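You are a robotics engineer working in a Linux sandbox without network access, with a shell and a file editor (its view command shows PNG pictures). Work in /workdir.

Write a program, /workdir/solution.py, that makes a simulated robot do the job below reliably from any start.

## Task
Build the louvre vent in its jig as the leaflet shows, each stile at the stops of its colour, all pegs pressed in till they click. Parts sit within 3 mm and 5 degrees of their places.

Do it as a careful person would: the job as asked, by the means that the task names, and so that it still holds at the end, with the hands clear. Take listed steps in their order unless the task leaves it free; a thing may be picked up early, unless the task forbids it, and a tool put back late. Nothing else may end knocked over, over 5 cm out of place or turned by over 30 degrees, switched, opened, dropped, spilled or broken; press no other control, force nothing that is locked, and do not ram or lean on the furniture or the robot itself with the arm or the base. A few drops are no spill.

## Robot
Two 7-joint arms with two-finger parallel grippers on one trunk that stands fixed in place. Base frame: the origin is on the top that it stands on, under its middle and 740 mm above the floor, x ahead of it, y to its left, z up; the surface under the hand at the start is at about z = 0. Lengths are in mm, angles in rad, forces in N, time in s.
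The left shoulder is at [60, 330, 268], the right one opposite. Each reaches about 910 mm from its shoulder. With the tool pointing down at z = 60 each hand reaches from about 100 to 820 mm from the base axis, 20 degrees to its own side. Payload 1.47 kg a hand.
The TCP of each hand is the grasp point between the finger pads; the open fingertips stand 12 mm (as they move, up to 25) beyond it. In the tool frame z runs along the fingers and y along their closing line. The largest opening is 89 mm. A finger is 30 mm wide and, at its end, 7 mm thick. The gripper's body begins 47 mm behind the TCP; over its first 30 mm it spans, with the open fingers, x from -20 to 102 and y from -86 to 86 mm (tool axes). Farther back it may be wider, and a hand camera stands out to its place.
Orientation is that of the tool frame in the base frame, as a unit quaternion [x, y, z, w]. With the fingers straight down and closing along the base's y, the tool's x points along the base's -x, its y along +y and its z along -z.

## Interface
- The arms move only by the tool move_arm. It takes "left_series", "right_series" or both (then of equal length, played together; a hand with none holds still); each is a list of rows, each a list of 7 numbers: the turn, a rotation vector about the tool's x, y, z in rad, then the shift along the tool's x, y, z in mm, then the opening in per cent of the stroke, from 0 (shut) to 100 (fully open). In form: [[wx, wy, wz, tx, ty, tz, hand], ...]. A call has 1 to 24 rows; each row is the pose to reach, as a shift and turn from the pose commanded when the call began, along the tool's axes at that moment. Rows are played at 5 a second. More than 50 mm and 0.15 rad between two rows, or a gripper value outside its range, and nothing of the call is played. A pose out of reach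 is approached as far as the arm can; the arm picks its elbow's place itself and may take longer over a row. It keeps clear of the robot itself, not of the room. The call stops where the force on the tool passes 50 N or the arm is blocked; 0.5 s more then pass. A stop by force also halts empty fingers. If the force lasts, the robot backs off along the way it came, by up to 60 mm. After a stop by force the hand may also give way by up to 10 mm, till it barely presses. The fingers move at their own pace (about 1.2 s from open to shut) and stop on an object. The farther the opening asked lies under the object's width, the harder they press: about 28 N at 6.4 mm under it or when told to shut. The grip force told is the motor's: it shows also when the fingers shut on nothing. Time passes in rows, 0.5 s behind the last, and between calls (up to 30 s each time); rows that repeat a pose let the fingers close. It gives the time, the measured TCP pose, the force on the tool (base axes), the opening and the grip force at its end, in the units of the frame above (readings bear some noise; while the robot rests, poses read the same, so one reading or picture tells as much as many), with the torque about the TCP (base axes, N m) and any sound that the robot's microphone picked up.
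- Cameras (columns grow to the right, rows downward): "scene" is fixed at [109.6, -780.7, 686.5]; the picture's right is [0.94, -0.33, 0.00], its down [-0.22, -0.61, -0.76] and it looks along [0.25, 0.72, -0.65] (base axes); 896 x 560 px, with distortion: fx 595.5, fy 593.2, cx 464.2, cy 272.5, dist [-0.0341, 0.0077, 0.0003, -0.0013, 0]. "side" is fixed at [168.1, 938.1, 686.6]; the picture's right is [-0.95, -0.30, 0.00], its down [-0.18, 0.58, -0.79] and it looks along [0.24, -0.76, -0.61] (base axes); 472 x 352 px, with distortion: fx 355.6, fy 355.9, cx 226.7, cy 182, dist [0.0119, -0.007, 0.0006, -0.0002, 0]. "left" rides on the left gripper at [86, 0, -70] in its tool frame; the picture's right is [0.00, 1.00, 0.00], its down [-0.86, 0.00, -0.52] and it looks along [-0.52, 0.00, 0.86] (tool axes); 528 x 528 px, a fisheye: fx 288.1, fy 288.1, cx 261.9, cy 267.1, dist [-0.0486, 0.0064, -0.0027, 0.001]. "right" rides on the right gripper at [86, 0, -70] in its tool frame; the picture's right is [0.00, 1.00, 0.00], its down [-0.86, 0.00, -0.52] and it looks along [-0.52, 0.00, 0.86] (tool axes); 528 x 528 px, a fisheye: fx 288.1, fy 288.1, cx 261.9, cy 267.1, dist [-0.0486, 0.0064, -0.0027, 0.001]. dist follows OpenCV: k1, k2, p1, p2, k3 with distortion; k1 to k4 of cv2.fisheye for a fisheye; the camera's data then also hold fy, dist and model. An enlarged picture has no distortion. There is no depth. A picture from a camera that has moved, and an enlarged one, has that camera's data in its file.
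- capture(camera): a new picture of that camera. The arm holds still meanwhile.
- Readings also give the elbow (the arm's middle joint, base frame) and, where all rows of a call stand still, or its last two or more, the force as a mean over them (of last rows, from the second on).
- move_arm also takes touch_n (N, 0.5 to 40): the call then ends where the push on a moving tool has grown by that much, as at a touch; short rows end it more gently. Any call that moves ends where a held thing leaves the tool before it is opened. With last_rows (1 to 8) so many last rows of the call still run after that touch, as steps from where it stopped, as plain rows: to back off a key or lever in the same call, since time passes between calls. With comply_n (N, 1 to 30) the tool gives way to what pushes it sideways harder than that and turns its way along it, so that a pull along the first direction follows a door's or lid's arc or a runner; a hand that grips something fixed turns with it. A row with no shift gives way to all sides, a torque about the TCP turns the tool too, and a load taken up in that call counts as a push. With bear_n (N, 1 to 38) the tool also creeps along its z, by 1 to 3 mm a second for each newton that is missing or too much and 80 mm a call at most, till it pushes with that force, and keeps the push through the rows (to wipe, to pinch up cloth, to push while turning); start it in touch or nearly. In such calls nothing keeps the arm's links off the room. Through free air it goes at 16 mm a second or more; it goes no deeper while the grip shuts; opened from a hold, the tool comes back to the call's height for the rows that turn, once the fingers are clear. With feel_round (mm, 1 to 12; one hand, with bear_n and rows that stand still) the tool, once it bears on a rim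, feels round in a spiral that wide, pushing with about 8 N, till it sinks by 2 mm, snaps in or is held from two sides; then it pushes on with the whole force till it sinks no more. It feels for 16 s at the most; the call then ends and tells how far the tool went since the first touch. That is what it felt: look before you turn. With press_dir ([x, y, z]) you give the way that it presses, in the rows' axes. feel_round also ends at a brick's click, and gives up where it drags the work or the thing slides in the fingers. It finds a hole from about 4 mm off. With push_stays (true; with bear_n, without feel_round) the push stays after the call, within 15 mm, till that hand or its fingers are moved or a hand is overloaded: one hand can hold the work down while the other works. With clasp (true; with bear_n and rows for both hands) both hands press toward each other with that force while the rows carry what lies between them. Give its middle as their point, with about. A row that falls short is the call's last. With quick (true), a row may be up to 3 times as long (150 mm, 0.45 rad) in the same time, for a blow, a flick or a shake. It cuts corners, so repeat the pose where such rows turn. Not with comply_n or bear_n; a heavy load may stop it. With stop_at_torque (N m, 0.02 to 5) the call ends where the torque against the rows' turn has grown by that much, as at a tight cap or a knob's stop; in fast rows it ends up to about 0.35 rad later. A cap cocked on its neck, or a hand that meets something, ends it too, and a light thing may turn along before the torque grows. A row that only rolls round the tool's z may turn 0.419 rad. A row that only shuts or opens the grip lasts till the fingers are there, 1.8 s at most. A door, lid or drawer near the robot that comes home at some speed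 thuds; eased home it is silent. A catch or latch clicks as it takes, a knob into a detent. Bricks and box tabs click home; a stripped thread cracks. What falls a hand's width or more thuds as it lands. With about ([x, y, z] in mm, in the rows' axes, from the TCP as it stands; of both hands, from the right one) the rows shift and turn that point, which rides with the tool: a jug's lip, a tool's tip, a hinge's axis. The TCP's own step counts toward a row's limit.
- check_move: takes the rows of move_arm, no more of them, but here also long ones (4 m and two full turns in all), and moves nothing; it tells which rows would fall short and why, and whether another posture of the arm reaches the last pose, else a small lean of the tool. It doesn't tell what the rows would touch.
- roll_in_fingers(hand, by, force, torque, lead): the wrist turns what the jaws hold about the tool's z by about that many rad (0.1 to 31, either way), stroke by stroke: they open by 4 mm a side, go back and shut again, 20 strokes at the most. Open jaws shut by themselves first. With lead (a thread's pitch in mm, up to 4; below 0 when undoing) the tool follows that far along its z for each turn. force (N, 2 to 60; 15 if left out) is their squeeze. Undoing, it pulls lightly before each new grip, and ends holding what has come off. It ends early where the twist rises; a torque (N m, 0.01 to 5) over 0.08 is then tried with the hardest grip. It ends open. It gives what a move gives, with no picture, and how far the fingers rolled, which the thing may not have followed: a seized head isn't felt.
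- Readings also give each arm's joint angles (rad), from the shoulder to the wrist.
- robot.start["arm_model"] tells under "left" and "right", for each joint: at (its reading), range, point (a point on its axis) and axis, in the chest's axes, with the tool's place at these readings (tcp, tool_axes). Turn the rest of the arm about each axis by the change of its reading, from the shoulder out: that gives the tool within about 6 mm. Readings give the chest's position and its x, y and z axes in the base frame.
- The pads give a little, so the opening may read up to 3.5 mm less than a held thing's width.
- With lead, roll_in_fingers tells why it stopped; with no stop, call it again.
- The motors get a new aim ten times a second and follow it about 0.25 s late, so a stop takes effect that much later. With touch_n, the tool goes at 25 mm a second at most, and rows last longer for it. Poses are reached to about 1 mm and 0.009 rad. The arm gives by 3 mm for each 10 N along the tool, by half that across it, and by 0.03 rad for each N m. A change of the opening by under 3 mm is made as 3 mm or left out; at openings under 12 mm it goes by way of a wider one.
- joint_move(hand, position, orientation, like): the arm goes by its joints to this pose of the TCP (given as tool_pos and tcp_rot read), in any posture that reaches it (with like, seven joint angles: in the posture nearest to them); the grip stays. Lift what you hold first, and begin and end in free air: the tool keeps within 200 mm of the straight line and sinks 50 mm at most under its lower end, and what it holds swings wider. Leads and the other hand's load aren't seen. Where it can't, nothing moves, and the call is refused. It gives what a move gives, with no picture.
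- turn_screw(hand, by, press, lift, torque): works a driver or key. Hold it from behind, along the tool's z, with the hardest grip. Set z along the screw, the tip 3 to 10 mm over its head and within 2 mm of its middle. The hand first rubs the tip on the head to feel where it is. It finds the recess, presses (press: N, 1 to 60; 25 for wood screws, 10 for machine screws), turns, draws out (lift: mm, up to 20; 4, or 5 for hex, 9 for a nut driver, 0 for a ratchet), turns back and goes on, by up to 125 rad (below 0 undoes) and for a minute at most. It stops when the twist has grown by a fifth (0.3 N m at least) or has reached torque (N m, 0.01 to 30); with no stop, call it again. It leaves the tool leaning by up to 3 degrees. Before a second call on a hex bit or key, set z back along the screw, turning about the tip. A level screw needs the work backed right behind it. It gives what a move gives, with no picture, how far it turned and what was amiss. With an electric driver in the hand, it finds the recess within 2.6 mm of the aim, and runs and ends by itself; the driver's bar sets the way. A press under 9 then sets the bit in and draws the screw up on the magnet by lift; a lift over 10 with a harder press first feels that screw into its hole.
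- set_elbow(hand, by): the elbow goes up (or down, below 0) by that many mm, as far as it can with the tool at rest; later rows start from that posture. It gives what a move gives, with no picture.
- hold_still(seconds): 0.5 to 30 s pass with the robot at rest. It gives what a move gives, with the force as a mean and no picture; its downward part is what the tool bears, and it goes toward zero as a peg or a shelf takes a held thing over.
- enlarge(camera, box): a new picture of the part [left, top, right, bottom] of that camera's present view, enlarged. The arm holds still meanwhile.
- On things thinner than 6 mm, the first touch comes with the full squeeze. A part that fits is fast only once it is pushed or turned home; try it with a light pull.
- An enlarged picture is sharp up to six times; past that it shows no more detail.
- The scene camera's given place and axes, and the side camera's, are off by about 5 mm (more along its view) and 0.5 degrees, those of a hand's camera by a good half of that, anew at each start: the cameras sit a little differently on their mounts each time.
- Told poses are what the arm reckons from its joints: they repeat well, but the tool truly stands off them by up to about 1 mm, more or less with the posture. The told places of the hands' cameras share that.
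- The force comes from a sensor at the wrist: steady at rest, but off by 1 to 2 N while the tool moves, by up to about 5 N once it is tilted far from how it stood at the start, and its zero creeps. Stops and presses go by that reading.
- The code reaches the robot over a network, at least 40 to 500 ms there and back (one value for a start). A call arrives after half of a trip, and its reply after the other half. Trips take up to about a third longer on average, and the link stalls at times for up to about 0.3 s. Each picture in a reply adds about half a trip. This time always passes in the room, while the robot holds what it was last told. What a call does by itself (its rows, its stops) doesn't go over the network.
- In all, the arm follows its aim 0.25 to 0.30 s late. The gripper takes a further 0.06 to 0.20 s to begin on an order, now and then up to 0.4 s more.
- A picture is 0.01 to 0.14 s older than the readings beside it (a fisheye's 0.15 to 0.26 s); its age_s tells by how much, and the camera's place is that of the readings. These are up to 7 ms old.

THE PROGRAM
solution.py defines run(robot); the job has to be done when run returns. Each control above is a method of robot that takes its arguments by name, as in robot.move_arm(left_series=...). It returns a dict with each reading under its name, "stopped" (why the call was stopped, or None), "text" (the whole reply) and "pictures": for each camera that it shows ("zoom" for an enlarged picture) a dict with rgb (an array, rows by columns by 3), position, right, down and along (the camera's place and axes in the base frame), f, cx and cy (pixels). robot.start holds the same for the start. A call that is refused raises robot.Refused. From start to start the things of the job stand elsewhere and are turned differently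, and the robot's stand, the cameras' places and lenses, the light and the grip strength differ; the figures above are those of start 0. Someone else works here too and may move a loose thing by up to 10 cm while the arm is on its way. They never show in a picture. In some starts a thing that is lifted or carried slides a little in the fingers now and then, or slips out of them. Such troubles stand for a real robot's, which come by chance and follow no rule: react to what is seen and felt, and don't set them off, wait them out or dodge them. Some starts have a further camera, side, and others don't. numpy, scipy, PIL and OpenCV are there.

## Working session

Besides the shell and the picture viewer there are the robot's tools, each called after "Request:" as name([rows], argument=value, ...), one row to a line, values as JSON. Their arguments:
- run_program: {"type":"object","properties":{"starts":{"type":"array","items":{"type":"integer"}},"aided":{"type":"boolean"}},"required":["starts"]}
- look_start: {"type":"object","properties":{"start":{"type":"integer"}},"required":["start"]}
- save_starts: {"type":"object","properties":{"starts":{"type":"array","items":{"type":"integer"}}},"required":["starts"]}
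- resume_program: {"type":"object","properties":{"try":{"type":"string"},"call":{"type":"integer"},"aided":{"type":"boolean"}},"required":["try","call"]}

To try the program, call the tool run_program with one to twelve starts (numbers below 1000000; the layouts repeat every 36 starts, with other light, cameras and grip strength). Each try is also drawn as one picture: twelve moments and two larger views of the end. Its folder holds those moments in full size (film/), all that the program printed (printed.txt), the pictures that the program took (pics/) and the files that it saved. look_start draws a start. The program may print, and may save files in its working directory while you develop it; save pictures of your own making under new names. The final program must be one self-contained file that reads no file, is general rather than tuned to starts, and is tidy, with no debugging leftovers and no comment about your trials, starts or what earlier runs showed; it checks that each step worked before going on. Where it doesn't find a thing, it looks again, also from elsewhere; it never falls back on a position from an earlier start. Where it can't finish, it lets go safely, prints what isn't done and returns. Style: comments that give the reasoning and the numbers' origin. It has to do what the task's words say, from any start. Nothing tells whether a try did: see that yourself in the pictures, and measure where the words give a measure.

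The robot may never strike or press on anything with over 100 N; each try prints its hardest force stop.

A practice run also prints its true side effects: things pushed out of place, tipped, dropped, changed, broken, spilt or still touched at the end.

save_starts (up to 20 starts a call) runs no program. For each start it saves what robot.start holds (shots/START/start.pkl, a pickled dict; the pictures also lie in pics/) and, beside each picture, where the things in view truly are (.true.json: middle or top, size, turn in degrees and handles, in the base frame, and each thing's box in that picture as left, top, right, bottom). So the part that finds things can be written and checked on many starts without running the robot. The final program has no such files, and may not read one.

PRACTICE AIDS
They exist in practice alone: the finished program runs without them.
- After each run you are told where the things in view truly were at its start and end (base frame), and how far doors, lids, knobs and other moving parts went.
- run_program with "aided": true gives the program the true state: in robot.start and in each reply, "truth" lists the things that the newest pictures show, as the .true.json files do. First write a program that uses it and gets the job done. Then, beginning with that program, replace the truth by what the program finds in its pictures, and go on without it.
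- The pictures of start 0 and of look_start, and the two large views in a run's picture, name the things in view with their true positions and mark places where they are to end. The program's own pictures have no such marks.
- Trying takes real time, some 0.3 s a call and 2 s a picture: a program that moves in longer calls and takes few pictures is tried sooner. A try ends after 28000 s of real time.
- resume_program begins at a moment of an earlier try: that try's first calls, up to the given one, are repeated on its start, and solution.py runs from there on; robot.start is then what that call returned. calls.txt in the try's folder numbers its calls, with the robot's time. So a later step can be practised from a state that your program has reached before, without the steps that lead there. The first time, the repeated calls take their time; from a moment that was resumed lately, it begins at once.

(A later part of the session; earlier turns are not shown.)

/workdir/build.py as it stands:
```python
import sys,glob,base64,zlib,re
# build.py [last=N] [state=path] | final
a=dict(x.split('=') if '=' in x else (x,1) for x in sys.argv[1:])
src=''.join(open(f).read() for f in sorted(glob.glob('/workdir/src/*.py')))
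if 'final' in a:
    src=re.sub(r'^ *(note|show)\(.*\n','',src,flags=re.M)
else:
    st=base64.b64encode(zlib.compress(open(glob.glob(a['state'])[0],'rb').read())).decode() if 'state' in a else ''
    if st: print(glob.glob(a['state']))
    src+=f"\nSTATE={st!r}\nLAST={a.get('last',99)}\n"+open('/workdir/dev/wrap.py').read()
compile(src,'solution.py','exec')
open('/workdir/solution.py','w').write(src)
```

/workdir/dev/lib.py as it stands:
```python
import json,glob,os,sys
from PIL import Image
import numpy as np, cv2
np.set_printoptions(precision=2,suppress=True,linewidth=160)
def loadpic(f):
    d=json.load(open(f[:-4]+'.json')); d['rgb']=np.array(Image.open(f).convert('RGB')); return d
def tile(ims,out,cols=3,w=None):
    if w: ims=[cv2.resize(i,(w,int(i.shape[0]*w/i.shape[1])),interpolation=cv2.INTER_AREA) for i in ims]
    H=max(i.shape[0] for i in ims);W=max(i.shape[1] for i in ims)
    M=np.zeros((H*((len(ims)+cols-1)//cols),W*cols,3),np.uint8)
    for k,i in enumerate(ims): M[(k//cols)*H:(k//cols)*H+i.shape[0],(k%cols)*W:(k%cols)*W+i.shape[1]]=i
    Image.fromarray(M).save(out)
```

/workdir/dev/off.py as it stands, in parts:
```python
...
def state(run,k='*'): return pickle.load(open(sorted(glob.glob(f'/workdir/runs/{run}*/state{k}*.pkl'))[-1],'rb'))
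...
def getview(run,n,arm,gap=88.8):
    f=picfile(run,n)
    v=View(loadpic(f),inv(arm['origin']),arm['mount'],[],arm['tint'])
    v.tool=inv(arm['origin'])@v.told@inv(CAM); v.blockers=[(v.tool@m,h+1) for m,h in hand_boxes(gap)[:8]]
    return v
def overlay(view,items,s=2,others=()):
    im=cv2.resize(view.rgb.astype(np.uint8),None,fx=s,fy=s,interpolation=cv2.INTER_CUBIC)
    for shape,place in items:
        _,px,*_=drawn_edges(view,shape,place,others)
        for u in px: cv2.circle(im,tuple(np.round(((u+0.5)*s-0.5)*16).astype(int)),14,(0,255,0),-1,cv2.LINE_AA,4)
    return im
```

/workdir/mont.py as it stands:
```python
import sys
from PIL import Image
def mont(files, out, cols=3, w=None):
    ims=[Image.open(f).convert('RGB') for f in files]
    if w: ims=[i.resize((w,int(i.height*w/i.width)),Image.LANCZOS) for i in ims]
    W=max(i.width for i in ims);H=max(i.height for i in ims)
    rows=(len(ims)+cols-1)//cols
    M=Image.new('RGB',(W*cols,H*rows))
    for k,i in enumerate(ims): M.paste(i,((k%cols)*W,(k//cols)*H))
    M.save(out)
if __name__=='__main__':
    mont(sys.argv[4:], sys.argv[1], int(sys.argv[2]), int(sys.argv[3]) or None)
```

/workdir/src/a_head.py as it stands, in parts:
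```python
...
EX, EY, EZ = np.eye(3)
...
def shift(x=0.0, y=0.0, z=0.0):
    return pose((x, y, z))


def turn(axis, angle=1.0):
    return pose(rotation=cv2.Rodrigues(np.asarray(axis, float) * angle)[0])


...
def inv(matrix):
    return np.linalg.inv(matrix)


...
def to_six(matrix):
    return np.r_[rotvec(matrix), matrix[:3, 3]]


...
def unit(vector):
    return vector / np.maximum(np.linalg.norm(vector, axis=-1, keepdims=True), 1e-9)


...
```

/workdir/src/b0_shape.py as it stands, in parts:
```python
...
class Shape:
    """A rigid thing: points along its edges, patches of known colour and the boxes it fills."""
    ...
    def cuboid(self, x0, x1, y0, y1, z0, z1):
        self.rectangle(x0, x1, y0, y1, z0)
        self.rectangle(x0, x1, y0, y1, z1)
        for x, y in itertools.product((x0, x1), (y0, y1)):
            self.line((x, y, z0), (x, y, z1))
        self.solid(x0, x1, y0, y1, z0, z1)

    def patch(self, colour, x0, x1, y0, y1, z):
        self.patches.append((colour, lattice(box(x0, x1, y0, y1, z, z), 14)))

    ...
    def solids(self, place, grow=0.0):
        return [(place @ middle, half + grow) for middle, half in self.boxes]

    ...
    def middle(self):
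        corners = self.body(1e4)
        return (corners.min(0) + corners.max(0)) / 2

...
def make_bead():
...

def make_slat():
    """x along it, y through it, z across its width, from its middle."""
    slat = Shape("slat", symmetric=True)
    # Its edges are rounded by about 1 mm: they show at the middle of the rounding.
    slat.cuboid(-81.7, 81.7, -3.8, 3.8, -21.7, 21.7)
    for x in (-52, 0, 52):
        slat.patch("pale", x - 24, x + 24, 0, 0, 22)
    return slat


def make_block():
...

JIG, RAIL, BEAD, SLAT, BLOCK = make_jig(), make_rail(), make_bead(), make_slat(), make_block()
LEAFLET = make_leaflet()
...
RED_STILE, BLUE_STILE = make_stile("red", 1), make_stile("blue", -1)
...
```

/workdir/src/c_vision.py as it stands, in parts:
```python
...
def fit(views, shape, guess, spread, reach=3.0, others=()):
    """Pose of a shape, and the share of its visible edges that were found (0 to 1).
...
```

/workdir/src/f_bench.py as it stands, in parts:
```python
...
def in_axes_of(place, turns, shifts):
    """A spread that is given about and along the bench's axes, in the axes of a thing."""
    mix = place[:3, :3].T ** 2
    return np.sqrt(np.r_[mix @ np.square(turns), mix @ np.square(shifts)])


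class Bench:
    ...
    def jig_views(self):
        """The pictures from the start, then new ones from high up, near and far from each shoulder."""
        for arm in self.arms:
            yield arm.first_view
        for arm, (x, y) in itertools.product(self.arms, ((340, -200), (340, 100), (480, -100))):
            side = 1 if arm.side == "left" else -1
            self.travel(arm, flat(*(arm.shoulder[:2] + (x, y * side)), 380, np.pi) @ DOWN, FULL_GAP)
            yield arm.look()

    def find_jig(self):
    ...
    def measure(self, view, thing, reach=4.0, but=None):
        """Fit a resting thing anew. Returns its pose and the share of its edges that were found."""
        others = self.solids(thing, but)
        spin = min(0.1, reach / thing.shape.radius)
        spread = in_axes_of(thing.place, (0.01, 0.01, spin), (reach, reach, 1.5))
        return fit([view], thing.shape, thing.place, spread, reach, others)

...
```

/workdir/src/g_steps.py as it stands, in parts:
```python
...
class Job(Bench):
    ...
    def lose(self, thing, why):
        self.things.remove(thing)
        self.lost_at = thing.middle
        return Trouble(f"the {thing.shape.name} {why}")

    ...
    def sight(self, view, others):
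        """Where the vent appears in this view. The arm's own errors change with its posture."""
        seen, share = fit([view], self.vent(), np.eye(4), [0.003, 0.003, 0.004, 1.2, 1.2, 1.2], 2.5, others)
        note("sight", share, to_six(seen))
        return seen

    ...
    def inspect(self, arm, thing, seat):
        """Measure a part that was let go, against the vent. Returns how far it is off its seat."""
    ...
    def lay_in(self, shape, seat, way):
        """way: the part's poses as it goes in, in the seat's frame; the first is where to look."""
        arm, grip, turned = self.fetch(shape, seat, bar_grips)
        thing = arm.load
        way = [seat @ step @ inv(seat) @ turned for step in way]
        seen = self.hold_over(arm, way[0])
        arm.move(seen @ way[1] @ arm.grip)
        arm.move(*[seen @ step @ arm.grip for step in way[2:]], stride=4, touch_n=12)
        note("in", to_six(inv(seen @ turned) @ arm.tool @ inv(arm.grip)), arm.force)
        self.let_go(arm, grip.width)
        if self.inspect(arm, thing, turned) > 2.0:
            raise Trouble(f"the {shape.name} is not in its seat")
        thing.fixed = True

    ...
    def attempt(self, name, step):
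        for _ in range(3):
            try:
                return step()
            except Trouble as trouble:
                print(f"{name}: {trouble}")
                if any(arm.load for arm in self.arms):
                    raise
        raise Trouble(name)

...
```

```bash
cd /workdir; grep -v "cand" runs/008_start0/printed.txt | head -42 | cut -c1-150; sed -n '94,130p' runs/008_start0/log.txt | cut -c1-250;  python3 mont.py pics/m1.png 4 480 $(ls runs/008_start0/o*.jpg | grep -v found | tail -14)
```

```text
[0] ===== 0 look round 0s
[16] calib left 4 [-0.16  2.55 -3.41] [1.33 3.6  8.54] [2.98 1.84 0.51] [-0.34 -1.02  0.95] 2.14
[35] calib right 4 [-3.09 -1.97 -4.27] [-2.18 -0.01 -4.96] [ 1.56 -1.98  0.81] [-1.42 -2.98  0.01] 3.34
[48] hole -51.00 18 0.69 0.17
[48] hole -51.00 -18 0.26 0.15
[48] hole -17.00 18 0.78 0.25
[48] hole -17.00 -18 0.28 0.09
[48] hole 17.00 18 0.95 0.31
[48] hole 17.00 -18 0.34 0.10
[48] hole 51.00 18 0.70 0.17
[48] hole 51.00 -18 0.36 0.07
[48] ===== 1 red stile 79s
[50] take <[-180.    0.    0.] [ 0.  -0.  42.5]> (32, 46, np.float64(0.0))
[52] confirm red stile left 0.85 <[-0.6 -0.1  0. ] [-0.1 -1.2 -0.2]>
red stile: the red stile did not come between the fingers
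[59] take <[-180.    0.    0.] [-30.   -0.   42.5]> (32, 46, np.float64(1.0))
[61] confirm red stile left 0.86 <[ 0.4  0.  -0.2] [ 0.3  0.1 -0.1]>
[63] confirm red stile left 0.81 <[0.2 0.  0. ] [-0.6 -0.3 -0.1]>
[68] held 0.72 <[0.2 0.3 0.1] [-1.3 -0.5 -0.3]>
[68] sight 0.75 <[-0.1  0.1 -0. ] [-0.5 -0.3 -0.4]>
[70] in <[ 0.2  0.1 -0. ] [ 0.1  0.6 -0.3]> [-2.3  2.4  5.4]
[74] sight 0.73 <[-0.1  0.1  0. ] [-0.6 -0.7  0.3]>
[74] inspect red stile 0.74 <[-0.  -0.2 -0. ] [ 0.2  0.6 -0.8]> 1.40
[74] ===== 2 blue stile 115s
[77] take <[-180.    0.    0.] [ 0.  -0.  42.5]> (32, 46, np.float64(0.0))
[79] confirm blue stile right 0.88 <[-0.2  0.1 -0. ] [-0.6 -0.4 -0.5]>
[81] confirm blue stile right 0.86 <[-0.   0.1  0. ] [-0.2 -0.3  0.2]>
[86] held 0.83 <[-0.   0.1  0.2] [ 1.5 -2.7  0.1]>
[86] sight 0.80 <[0.1 0.2 0.2] [-0.2  0.4  0.2]>
[88] in <[ 0.3 -0.1  0.1] [-0.3  0.3  0. ]> [-0.9 -1.2  4.2]
[92] sight 0.77 <[0.1 0.3 0.1] [0.3 0.2 0.3]>
[92] inspect blue stile 0.77 <[0.4 0.2 0. ] [-0.4 -0.1  0. ]> 0.64
[92] ===== 3 slat 1 146s
[94] take <[-180.    0.    0.] [ 0.  -0.  26.8]> (8, 14, np.float64(1.0))
[96] confirm slat right 0.89 <[-0.   0.8 -0.3] [ 0.4  0.2 -0.8]>
[98] confirm slat right 0.80 <[ 0.3 -0.4  0.2] [ 0.  -0.3  0.6]>
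[103] held 0.79 <[-0.4 -0.4 -0.8] [-0.4  0.2  0.8]>
[103] sight 0.81 <[0.1 0.3 0.1] [-0.5 -0.7  0.1]>
[105] in <[-0.1 -0.4 -0.1] [ 1.3 -0.   0.5]> [-1.1 -4.7  7.1]
[109] sight 0.79 <[-0.1  0.5  0.2] [-0.4 -0.4  0.2]>
[109] inspect slat 0.85 <[0.  0.4 0.4] [ 0.  -0.3  1.7]> 2.47
slat 1: the slat is not in its seat
94 check_move right {'right_series': 3} 0.2s every row is in reach
95 move_arm right {'right_series': 17} 2.7s 140.0 [275.  214.6 126.2] [ 0.3 -0.1 -0.1] 14.5 [ 0.74  0.56  0.56  1.66 -0.35  1.03  1.1 ] None
96 capture None {'camera': 'right'} 0.8s
97 move_arm right {'right_series': 4, 'touch_n': 6} 2.5s 144.0 [276.9 214.2  55.7] [0.2 0.  0.1] 14.5 [ 0.75  0.68  0.53  1.7  -0.43  0.9   1.16] None
98 capture None {'camera': 'right'} 1.1s
99 move_arm right {'right_series': 1} 1.8s 145.5 [277.  214.2  55.9] [0.2 0.1 0.1] 8.0 [ 0.75  0.68  0.53  1.7  -0.43  0.9   1.16] None {'left_mean force': [0.19, -0.03, 0.03], 'right_mean force': [0.2, -0.01, 0.06]}
100 move_arm right {'right_series': 3} 1.8s 146.8 [277.4 214.1  90.3] [ 0.   0.  -0.7] 8.0 [ 0.74  0.62  0.55  1.68 -0.39  0.97  1.13] None
101 check_move right {'right_series': 2} 0.2s every row is in reach
102 move_arm right {'right_series': 15} 5.1s 150.9 [364.2  25.1  97.5] [ 0.5 -0.5  0.5] 8.0 [-0.16  0.15  0.9   2.48  1.53  0.46 -0.69] None
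103 capture None {'camera': 'right'} 0.8s
104 move_arm right {'right_series': 1} 1.3s 152.1 [363.8  28.9  92.4] [ 0.6 -0.5  0.6] 8.0 [-0.15  0.18  0.89  2.47  1.53  0.45 -0.72] None
105 move_arm right {'right_series': 19, 'touch_n': 12} 11.8s 156.6 [365.   68.7  50.7] [-1.1 -4.7  7.1] 8.0 [-0.01  0.46  0.85  2.32  1.7   0.25 -0.94] None
106 move_arm right {'right_series': 1} 4.0s 158.1 [365.   68.6  50.6] [ 0.5 -0.9  1. ] 14.0 [-0.01  0.46  0.85  2.32  1.69  0.25 -0.94] None {'left_mean force': [0.09, -0.18, 0.09], 'right_mean force': [0.48, -0.76, 1.08]}
107 move_arm right {'right_series': 3} 0.9s 159.4 [364.4  52.9  66.2] [ 0.5 -0.7  0.7] 14.0 [-0.07  0.36  0.87  2.39  1.61  0.32 -0.85] None
108 move_arm right {'right_series': 5} 1.1s 161.1 [365.2  28.   90.2] [ 0.7 -0.7  0.6] 88.8 [-0.14  0.19  0.87  2.47  1.52  0.46 -0.73] None
109 capture None {'camera': 'right'} 1.1s
110 check_move right {'right_series': 2} 0.3s every row is in reach
111 check_move right {'right_series': 2} 0.2s every row is in reach
112 move_arm right {'right_series': 4} 1.0s 163.3 [364.   17.3 101.1] [ 0.6 -0.8  0.7] 18.0 [-0.16  0.11  0.87  2.5   1.53  0.51 -0.7 ] None
113 capture None {'camera': 'right'} 0.8s
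114 move_arm right {'right_series': 4, 'touch_n': 6} 2.6s 167.1 [365.8  65.4  54.9] [ 0.6 -0.7  0.7] 18.0 [-0.03  0.44  0.87  2.33  1.68  0.25 -0.93] None
115 capture None {'camera': 'right'} 0.8s
116 move_arm right {'right_series': 2} 1.0s 168.6 [366.   14.9 103.6] [ 0.7 -0.5  0.8] 18.0 [-0.21  0.1   0.9   2.5   1.51  0.52 -0.69] None
117 check_move right {'right_series': 1} 0.1s every row is in reach
118 move_arm right {'right_series': 12} 2.1s 171.9 [338.2  71.4 230. ] [ 0.3  0.1 -0.2] 88.8 [-0.15  0.14  1.17  1.97 -0.14  1.12  0.55] None
119 capture None {'camera': 'right'} 1.2s
120 check_move right {'right_series': 2} 0.8s every row is in reach
121 check_move right {'right_series': 2} 0.2s every row is in reach
122 move_arm right {'right_series': 7} 1.3s 175.7 [265.5 243.8 124.5] [-0.1 -0.1 -0.1] 14.0 [ 0.65  0.76  0.81  1.49 -0.59  1.18  1.26] None
123 set_elbow right {'hand': 'right', 'by': 250} 0.9s 177.1 [265.6 245.  126.1] [-0.1  0.3  0.1] 14.0 [ 1.04  0.61  0.25  1.51 -0.18  1.08  1.03] None {'right hand out of reach, approached as far as the arm can': 'row 1'}
124 capture None {'camera': 'right'} 0.8s
125 move_arm right {'right_series': 4, 'touch_n': 6} 2.5s 181.1 [271.  241.2  55.5] [ 0.1  0.  -0.2] 14.0 [ 1.05  0.71  0.23  1.55 -0.21  0.94  1.04] None
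126 capture None {'camera': 'right'} 1.2s
127 move_arm right {'right_series': 1} 2.0s 182.8 [270.8 241.6  55.9] [-0.6  0.5  0.4] 8.0 [ 1.04  0.71  0.23  1.55 -0.2   0.94  1.04] None {'left_mean force': [0.32, 0.02, -0.01], 'right_mean force': [-0.23, 0.46, 0.09]}
128 move_arm right {'right_series': 3} 2.2s 184.1 [269.9 241.5  90.5] [ 0.1  0.2 -0.6] 8.0 [ 1.04  0.65  0.24  1.53 -0.19  1.02  1.03] None
129 check_move right {'right_series': 2} 0.3s every row is in reach
130 move_arm right {'right_series': 15} 2.3s 186.1 [288.7 198.4 140.5] [ 0.2 -0.2  0.1] 0.0 [ 0.9   0.38  0.27  1.86 -0.07  0.81  0.95] stopped in row 5 (right hand): the held thing left the tool; the commanded pose is now the measured one {'stopped 
```

View /workdir/pics/m1.png

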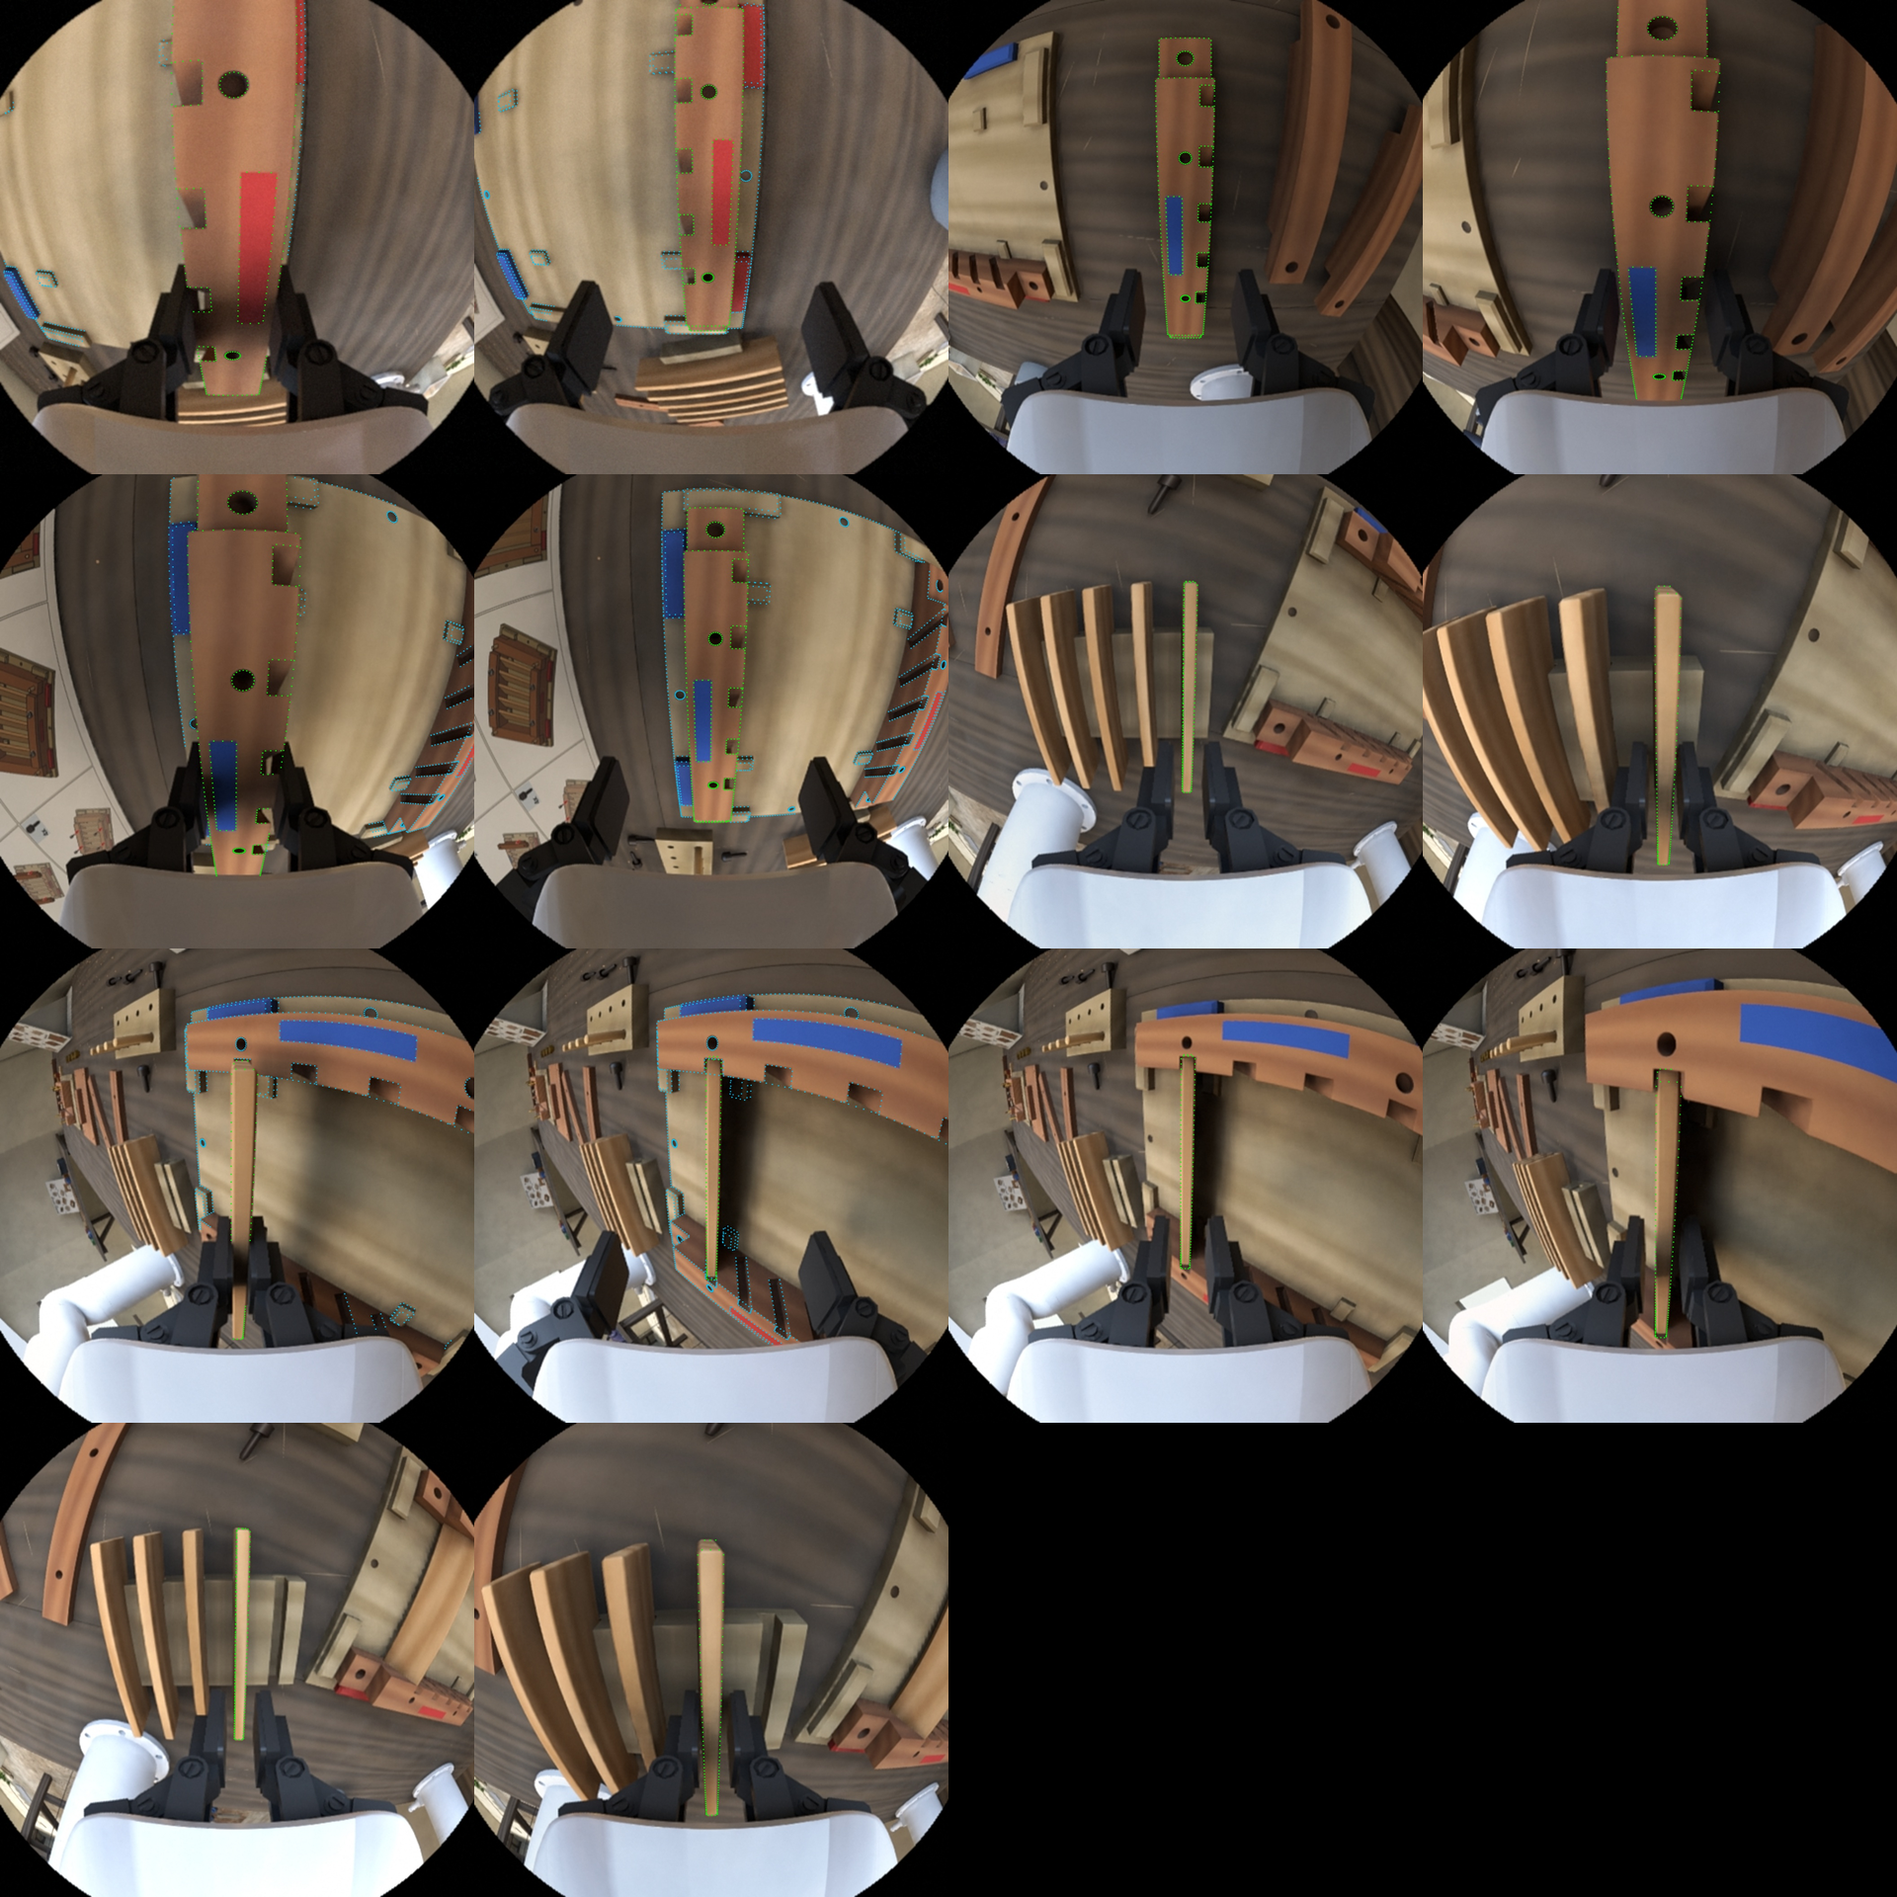

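View /workdir/runs/008_start0/film.png

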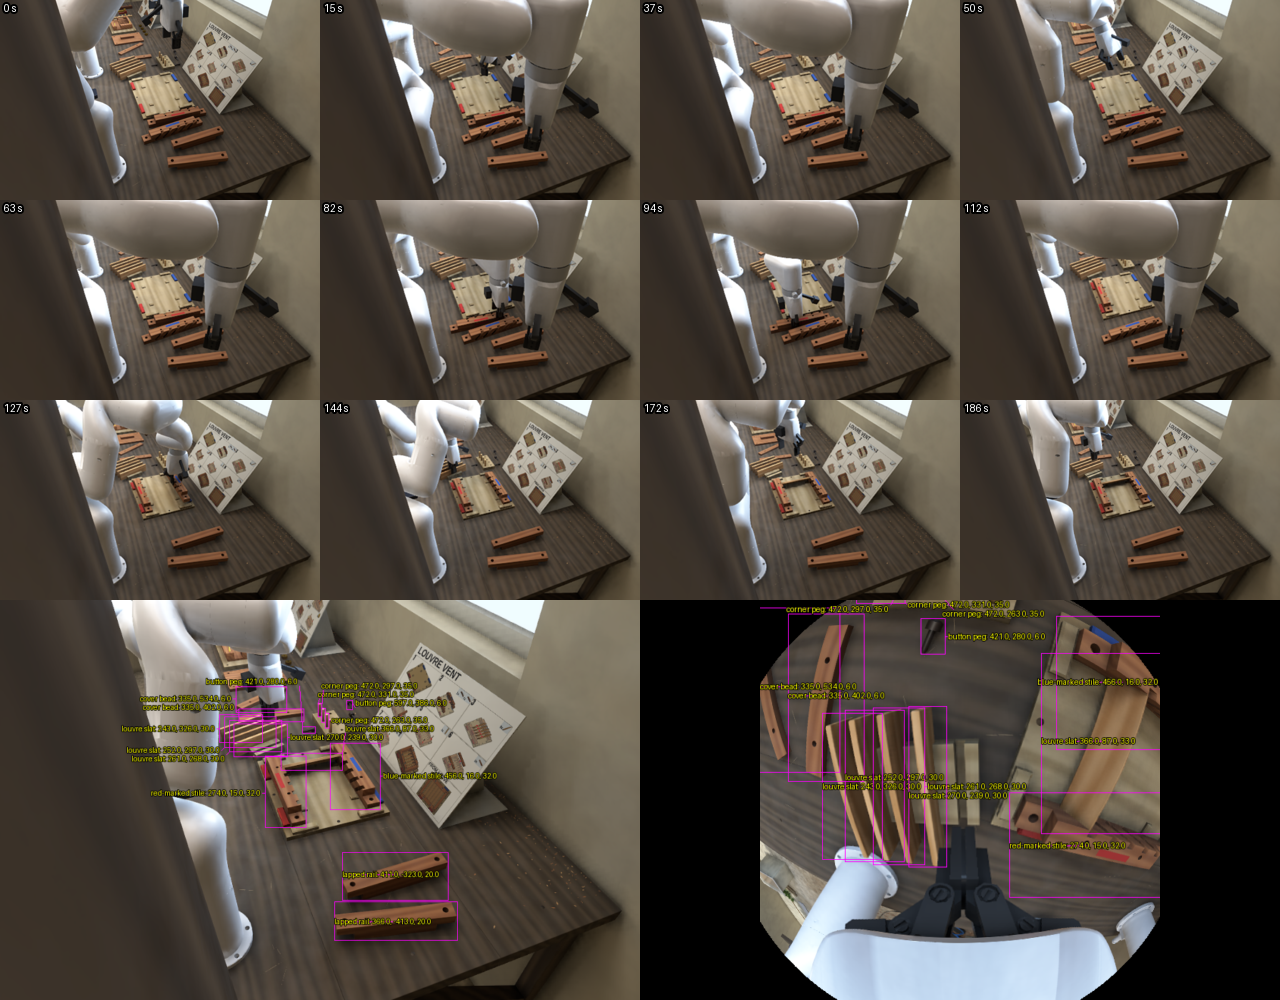

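```bash
cd /workdir; tail -1 runs/008_start0/log.txt; ls runs/008_start0/film
```

```text
130 move_arm right {'right_series': 15} 2.3s 186.1 [288.7 198.4 140.5] [ 0.2 -0.2  0.1] 0.0 [ 0.9   0.38  0.27  1.86 -0.07  0.81  0.95] stopped in row 5 (right hand): the held thing left the tool; the commanded pose is now the measured one {'stopped in row 5 (right hand)': 'the held thing left the tool; the commanded pose is now the measured one'}
00_0s.png
01_15s.png
02_37s.png
03_50s.png
04_63s.png
05_82s.png
06_94s.png
07_112s.png
08_127s.png
09_144s.png
10_172s.png
11_186s.png
```

```bash
cd /workdir; python3 - <<'E'
from dev.sub import sub
sub('src/f_bench.py',"        spread = in_axes_of(thing.place, (0.01, 0.01, spin), (reach, reach, 1.5))\n","""        spread = in_axes_of(thing.place, (0.01, 0.01, spin), (reach, reach, 1.0))
        if thing.shape is SLAT:
            spread[0] = 0.06        # the slots of the rack let it lean
""")
sub('src/g_steps.py',"""                if any(arm.load for arm in self.arms):
                    raise
""","""                for arm in self.arms:
                    if arm.load and arm.gap < arm.width - 3:
                        self.lose(arm.load, "")
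                        arm.load = None
                    if arm.load:
                        raise
""","if self.inspect(arm, thing, turned) > 2.0:","if self.inspect(arm, thing, turned) > 3.5:")
E
ls runs/008_start0/*.pkl; python3 build.py state=runs/008_start0/state03*
```

```text
runs/008_start0/state00_0.pkl
runs/008_start0/state01_48.pkl
runs/008_start0/state02_74.pkl
runs/008_start0/state03_92.pkl
['runs/008_start0/state03_92.pkl']
```

Request:
resume_program(try="008_start0", call=92)

```text
start 0: the program ran to its end; ended at 214 s after 57 calls; force stops 0; side effects: none; picture: runs/009_start0/film.png
truly, at the start (base frame, mm): red-marked stile middle [383.0, -179.0, 20.0], turned -3.0 degrees; lapped rail middle [411.0, -323.0, 20.0], turned 90.0 degrees; cover bead middle [335.0, 402.0, 6.0], turned -4.0 degrees; blue-marked stile middle [339.0, -241.0, 20.0], turned 4.0 degrees; lapped rail middle [366.0, -413.0, 20.0], turned 77.0 degrees; cover bead middle [335.0, 534.0, 6.0], turned -151.0 degrees; louvre slat middle [242.0, 328.0, 30.0], turned 93.0 degrees; louvre slat middle [251.0, 300.0, 30.0], turned 93.0 degrees; louvre slat middle [261.0, 271.0, 30.0], turned 93.0 degrees; louvre slat middle [270.0, 242.0, 30.0], turned 93.0 degrees; louvre slat middle [279.0, 214.0, 30.0], turned 93.0 degrees; corner peg middle [472.0, 331.0, 35.0], turned -90.0 degrees; button peg middle [597.0, 386.0, 6.0], turned -50.0 degrees; corner peg middle [472.0, 297.0, 35.0], turned -90.0 degrees; button peg middle [421.0, 280.0, 6.0], turned 124.0 degrees; corner peg middle [472.0, 263.0, 35.0], turned -90.0 degrees
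truly, at the end (base frame, mm): red-marked stile middle [274.0, 16.0, 32.0], turned -90.0 degrees; lapped rail middle [411.0, -323.0, 20.0], turned 90.0 degrees; cover bead middle [335.0, 402.0, 6.0], turned -4.0 degrees; blue-marked stile middle [456.0, 16.0, 32.0], turned -90.0 degrees; lapped rail middle [366.0, -413.0, 20.0], turned 77.0 degrees; cover bead middle [335.0, 534.0, 6.0], turned -151.0 degrees; louvre slat middle [242.0, 328.0, 30.0], turned -72.0 degrees; louvre slat middle [251.0, 299.0, 30.0], turned -74.0 degrees; louvre slat middle [365.0, 51.0, 33.0], turned 90.0 degrees; louvre slat middle [271.0, 242.0, 30.0], turned -79.0 degrees; louvre slat middle [366.0, 87.0, 33.0], turned 90.0 degrees; corner peg middle [472.0, 331.0, 35.0], turned -90.0 degrees; button peg middle [597.0, 386.0, 6.0], turned -50.0 degrees; corner peg middle [472.0, 297.0, 35.0], turned -90.0 degrees; button peg middle [421.0, 280.0, 6.0], turned 124.0 degrees; corner peg middle [472.0, 263.0, 35.0], turned -90.0 degrees
.  26.8]> (8, 14, np.float64(1.0))
[96] confirm slat right 0.92 <[ 0.7  0.5 -0.2] [ 0.5  0.8 -0.6]>
[98] confirm slat right 0.81 <[ 0.5 -0.2  0.1] [-0.2 -0.8  0.2]>
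[103] held 0.68 <[-0.5  3.7 -0.8] [-1.2 -0.3 -4.3]>
[103] sight 0.80 <[0.2 0.2 0.1] [-0.8 -0.3 -0.1]>
[105] in <[ 0.1  0.4 -0.4] [ 0.5  0.1 -1.8]> [ 1.  -3.4  5.5]
[109] sight 0.77 <[-0.1  0.6  0.1] [-0.  -0.1  0.6]>
[109] inspect slat 0.85 <[0.  0.4 0.3] [-0.2 -0.2  2.7]> 3.33
[109] ===== 4 slat 2 41s
[111] take <[-180.    0.    0.] [ 0.  -0.  26.8]> (8, 14, np.float64(1.0))
[113] confirm slat right 0.92 <[ 0.3  0.8 -0.2] [ 1.5  0.5 -0.2]>
[115] confirm slat right 0.76 <[ 1.7 -0.6  0.4] [-0.5  0.3  1.2]>
slat 2: the right hand was stopped on its way: stopped in row 5 (right hand): the held thing left the tool; the commanded pose is now the measured one
[122] cand slat [-104.63  254.94   29.9 ] 0.98 0.92 1.00
[122] cand slat [-94.55 227.09  29.53] 0.76 0.42 1.00
[122] cand slat [-123.17  312.84   29.61] 0.79 0.55 1.00
[122] cand slat [-113.85  283.69   29.9 ] 0.73 0.26 1.00
[122] cand slat [ 6.28 65.73 29.94] 0.52 0.42 1.00
[124] take <[-180.    0.    0.] [ 0.  -0.  26.8]> (8, 18, np.float64(0.0))
[126] confirm slat right 0.92 <[-0.   0.   0.2] [ 0.3 -0.2 -0.4]>
[128] confirm slat right 0.73 <[ 0.8  0.2 -0.1] [-4.2  0.  -1.5]>
slat 2: the slat did not come between the fingers
[132] cand slat [-105.18  255.24   29.59] 0.75 0.99 1.00
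[132] cand slat [-94.68 226.26  29.54] 0.66 0.51 1.00
[132] cand slat [-123.33  312.6    29.85] 0.96 0.55 1.00
[132] cand slat [-114.47  284.12   29.91] 0.97 0.33 1.00
[132] cand slat [ 5.73 65.66 30.  ] 0.54 0.49 1.00
[132] cand slat [-43.26 370.13  29.53] 0.68 0.14 1.00
[134] take <[-180.    0.    0.] [ 0.  -0.  26.8]> (8, 14, np.float64(1.0))
[136] confirm slat right 0.95 <[ 0.3  0.  -0. ] [-0.7 -0.  -0.5]>
[138] confirm slat right 0.80 <[ 1.  -0.2  0.4] [0.3 0.2 1. ]>
[143] held 0.88 <[-0.1  2.  -0.6] [ 1.3  0.2 -1.7]>
[143] sight 0.76 <[-0.   0.6  0.2] [ 0.3 -0.3  0.4]>
[145] in <[-0.1  0.6  0. ] [ 1.1  0.3 -1.1]> [ 0.9 -4.1  4.4]
[149] sight 0.75 <[-0.1  0.7  0.1] [ 0.  -0.3  0.4]>
[149] inspect slat 0.90 <[0.7 0.2 0.2] [0.6 0.3 3.9]> 4.22
slat 2: the slat is not in its seat
Traceback (most recent call last):
  File "solution.py", line 1415, in run
    (job.attempt(name, step) if hasattr(job, 'attempt') else step())
     ~~~~~~~~~~~^^^^^^^^^^^^
  File "solution.py", line 1325, in attempt
    raise Trouble(name)
<run_path>.Trouble: slat 2

[149] end 108s cpu 7s
```

```bash
cd /workdir; python3 - <<'E'
from dev.sub import sub
sub('src/b0_shape.py','''def make_slat():
    """x along it, y through it, z across its width, from its middle."""
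    slat = Shape("slat", symmetric=True)
    # Its edges are rounded by about 1 mm: they show at the middle of the rounding.
    slat.cuboid(-81.7, 81.7, -3.8, 3.8, -21.7, 21.7)
    for x in (-52, 0, 52):
        slat.patch("pale", x - 24, x + 24, 0, 0, 22)
    return slat
''','''class Slat(Shape):
    """x along it, y through it, z across its width, from its middle. Its edges are rounded."""

    HALF, ROUNDING = np.array([82.0, 4, 22]), 1.0

    def __init__(self):
        super().__init__("slat", symmetric=True)
        self.cuboid(-82, 82, -4, 4, -22, 22)
        for x in (-52, 0, 52):
            self.patch("pale", x - 24, x + 24, 0, 0, 22)

    def edges(self, eye):
        # A rounded edge shows where the sight line grazes it, or at its middle between two
        # faces that are both in sight.
        points, tangents = super().edges(eye)
        out = np.sign(points) * (np.abs(points) > self.HALF - 1e-6)
        facing = out * (eye - points)
        grazing = np.abs(facing).sum(1, keepdims=True) - np.abs(facing)
        normals = unit(out * np.where((facing < 0).any(1, keepdims=True), grazing, 1))
        return points + self.ROUNDING * (normals - out), tangents
''',"make_bead(), make_slat(), make_block()","make_bead(), Slat(), make_block()")
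E
cat > dev/m3.py <<'E'
from off import *
st=state('009'); R=st['arms'][0]
ims=[]
for r in (0.5,1,1.5,2):
  Slat.ROUNDING=r; out=[]
  for run,n,k in (('009',109,-2),('009',149,-1),('008',109,-2)):
    v=getview(run,n,R); seat=shift(0,-(36*k-0.45),32.55)@turn(EX,np.pi/4)
    oth=[(m,h-.25) for nm,d in st['things'] if 'stile' in nm for m,h in RED_STILE.solids(d['place'])]
    T,q=fit([v],SLAT,seat,[.02]*3+[2]*3,3,oth); out+=[to_six(inv(seat)@T)*[57,57,57,1,1,1],round(q,2)]
    if r==1: ims.append(overlay(v,[(SLAT,T)],3,oth)[200:1200,600:1000])
  print(r,*out)
for n in (126,128,103):
    v=getview('009',n,R,18); ims.append(cv2.resize(v.rgb.astype(np.uint8),None,fx=3,fy=3,interpolation=cv2.INTER_CUBIC)[300:1300,650:950])
tile(ims,'pics/m1.png',6)
E
python3 dev/m3.py
```

```text
0.5 [ 0.02  0.5   0.01 -0.01 -0.15 -0.56] 0.87 [ 0.47  0.79 -0.13 -1.24  0.01  1.41] 0.92 [ 0.08  0.67  0.26 -0.01 -0.64 -1.45] 0.86
1 [ 0.02  0.5   0.01 -0.   -0.15 -0.33] 0.87 [ 0.47  0.84 -0.11 -0.7   0.01  1.92] 0.91 [ 0.08  0.67  0.26 -0.01 -0.64 -1.2 ] 0.86
1.5 [ 0.02  0.5   0.01 -0.   -0.16 -0.11] 0.87 [ 0.1   0.74 -0.07 -0.53 -0.14  2.27] 0.89 [ 0.08  0.68  0.26 -0.01 -0.65 -0.95] 0.86
2 [ 0.02  0.5   0.01  0.   -0.16  0.11] 0.87 [ 0.1   0.78 -0.06 -0.33 -0.15  2.54] 0.8 [ 0.08  0.68  0.26 -0.01 -0.65 -0.71] 0.86
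```

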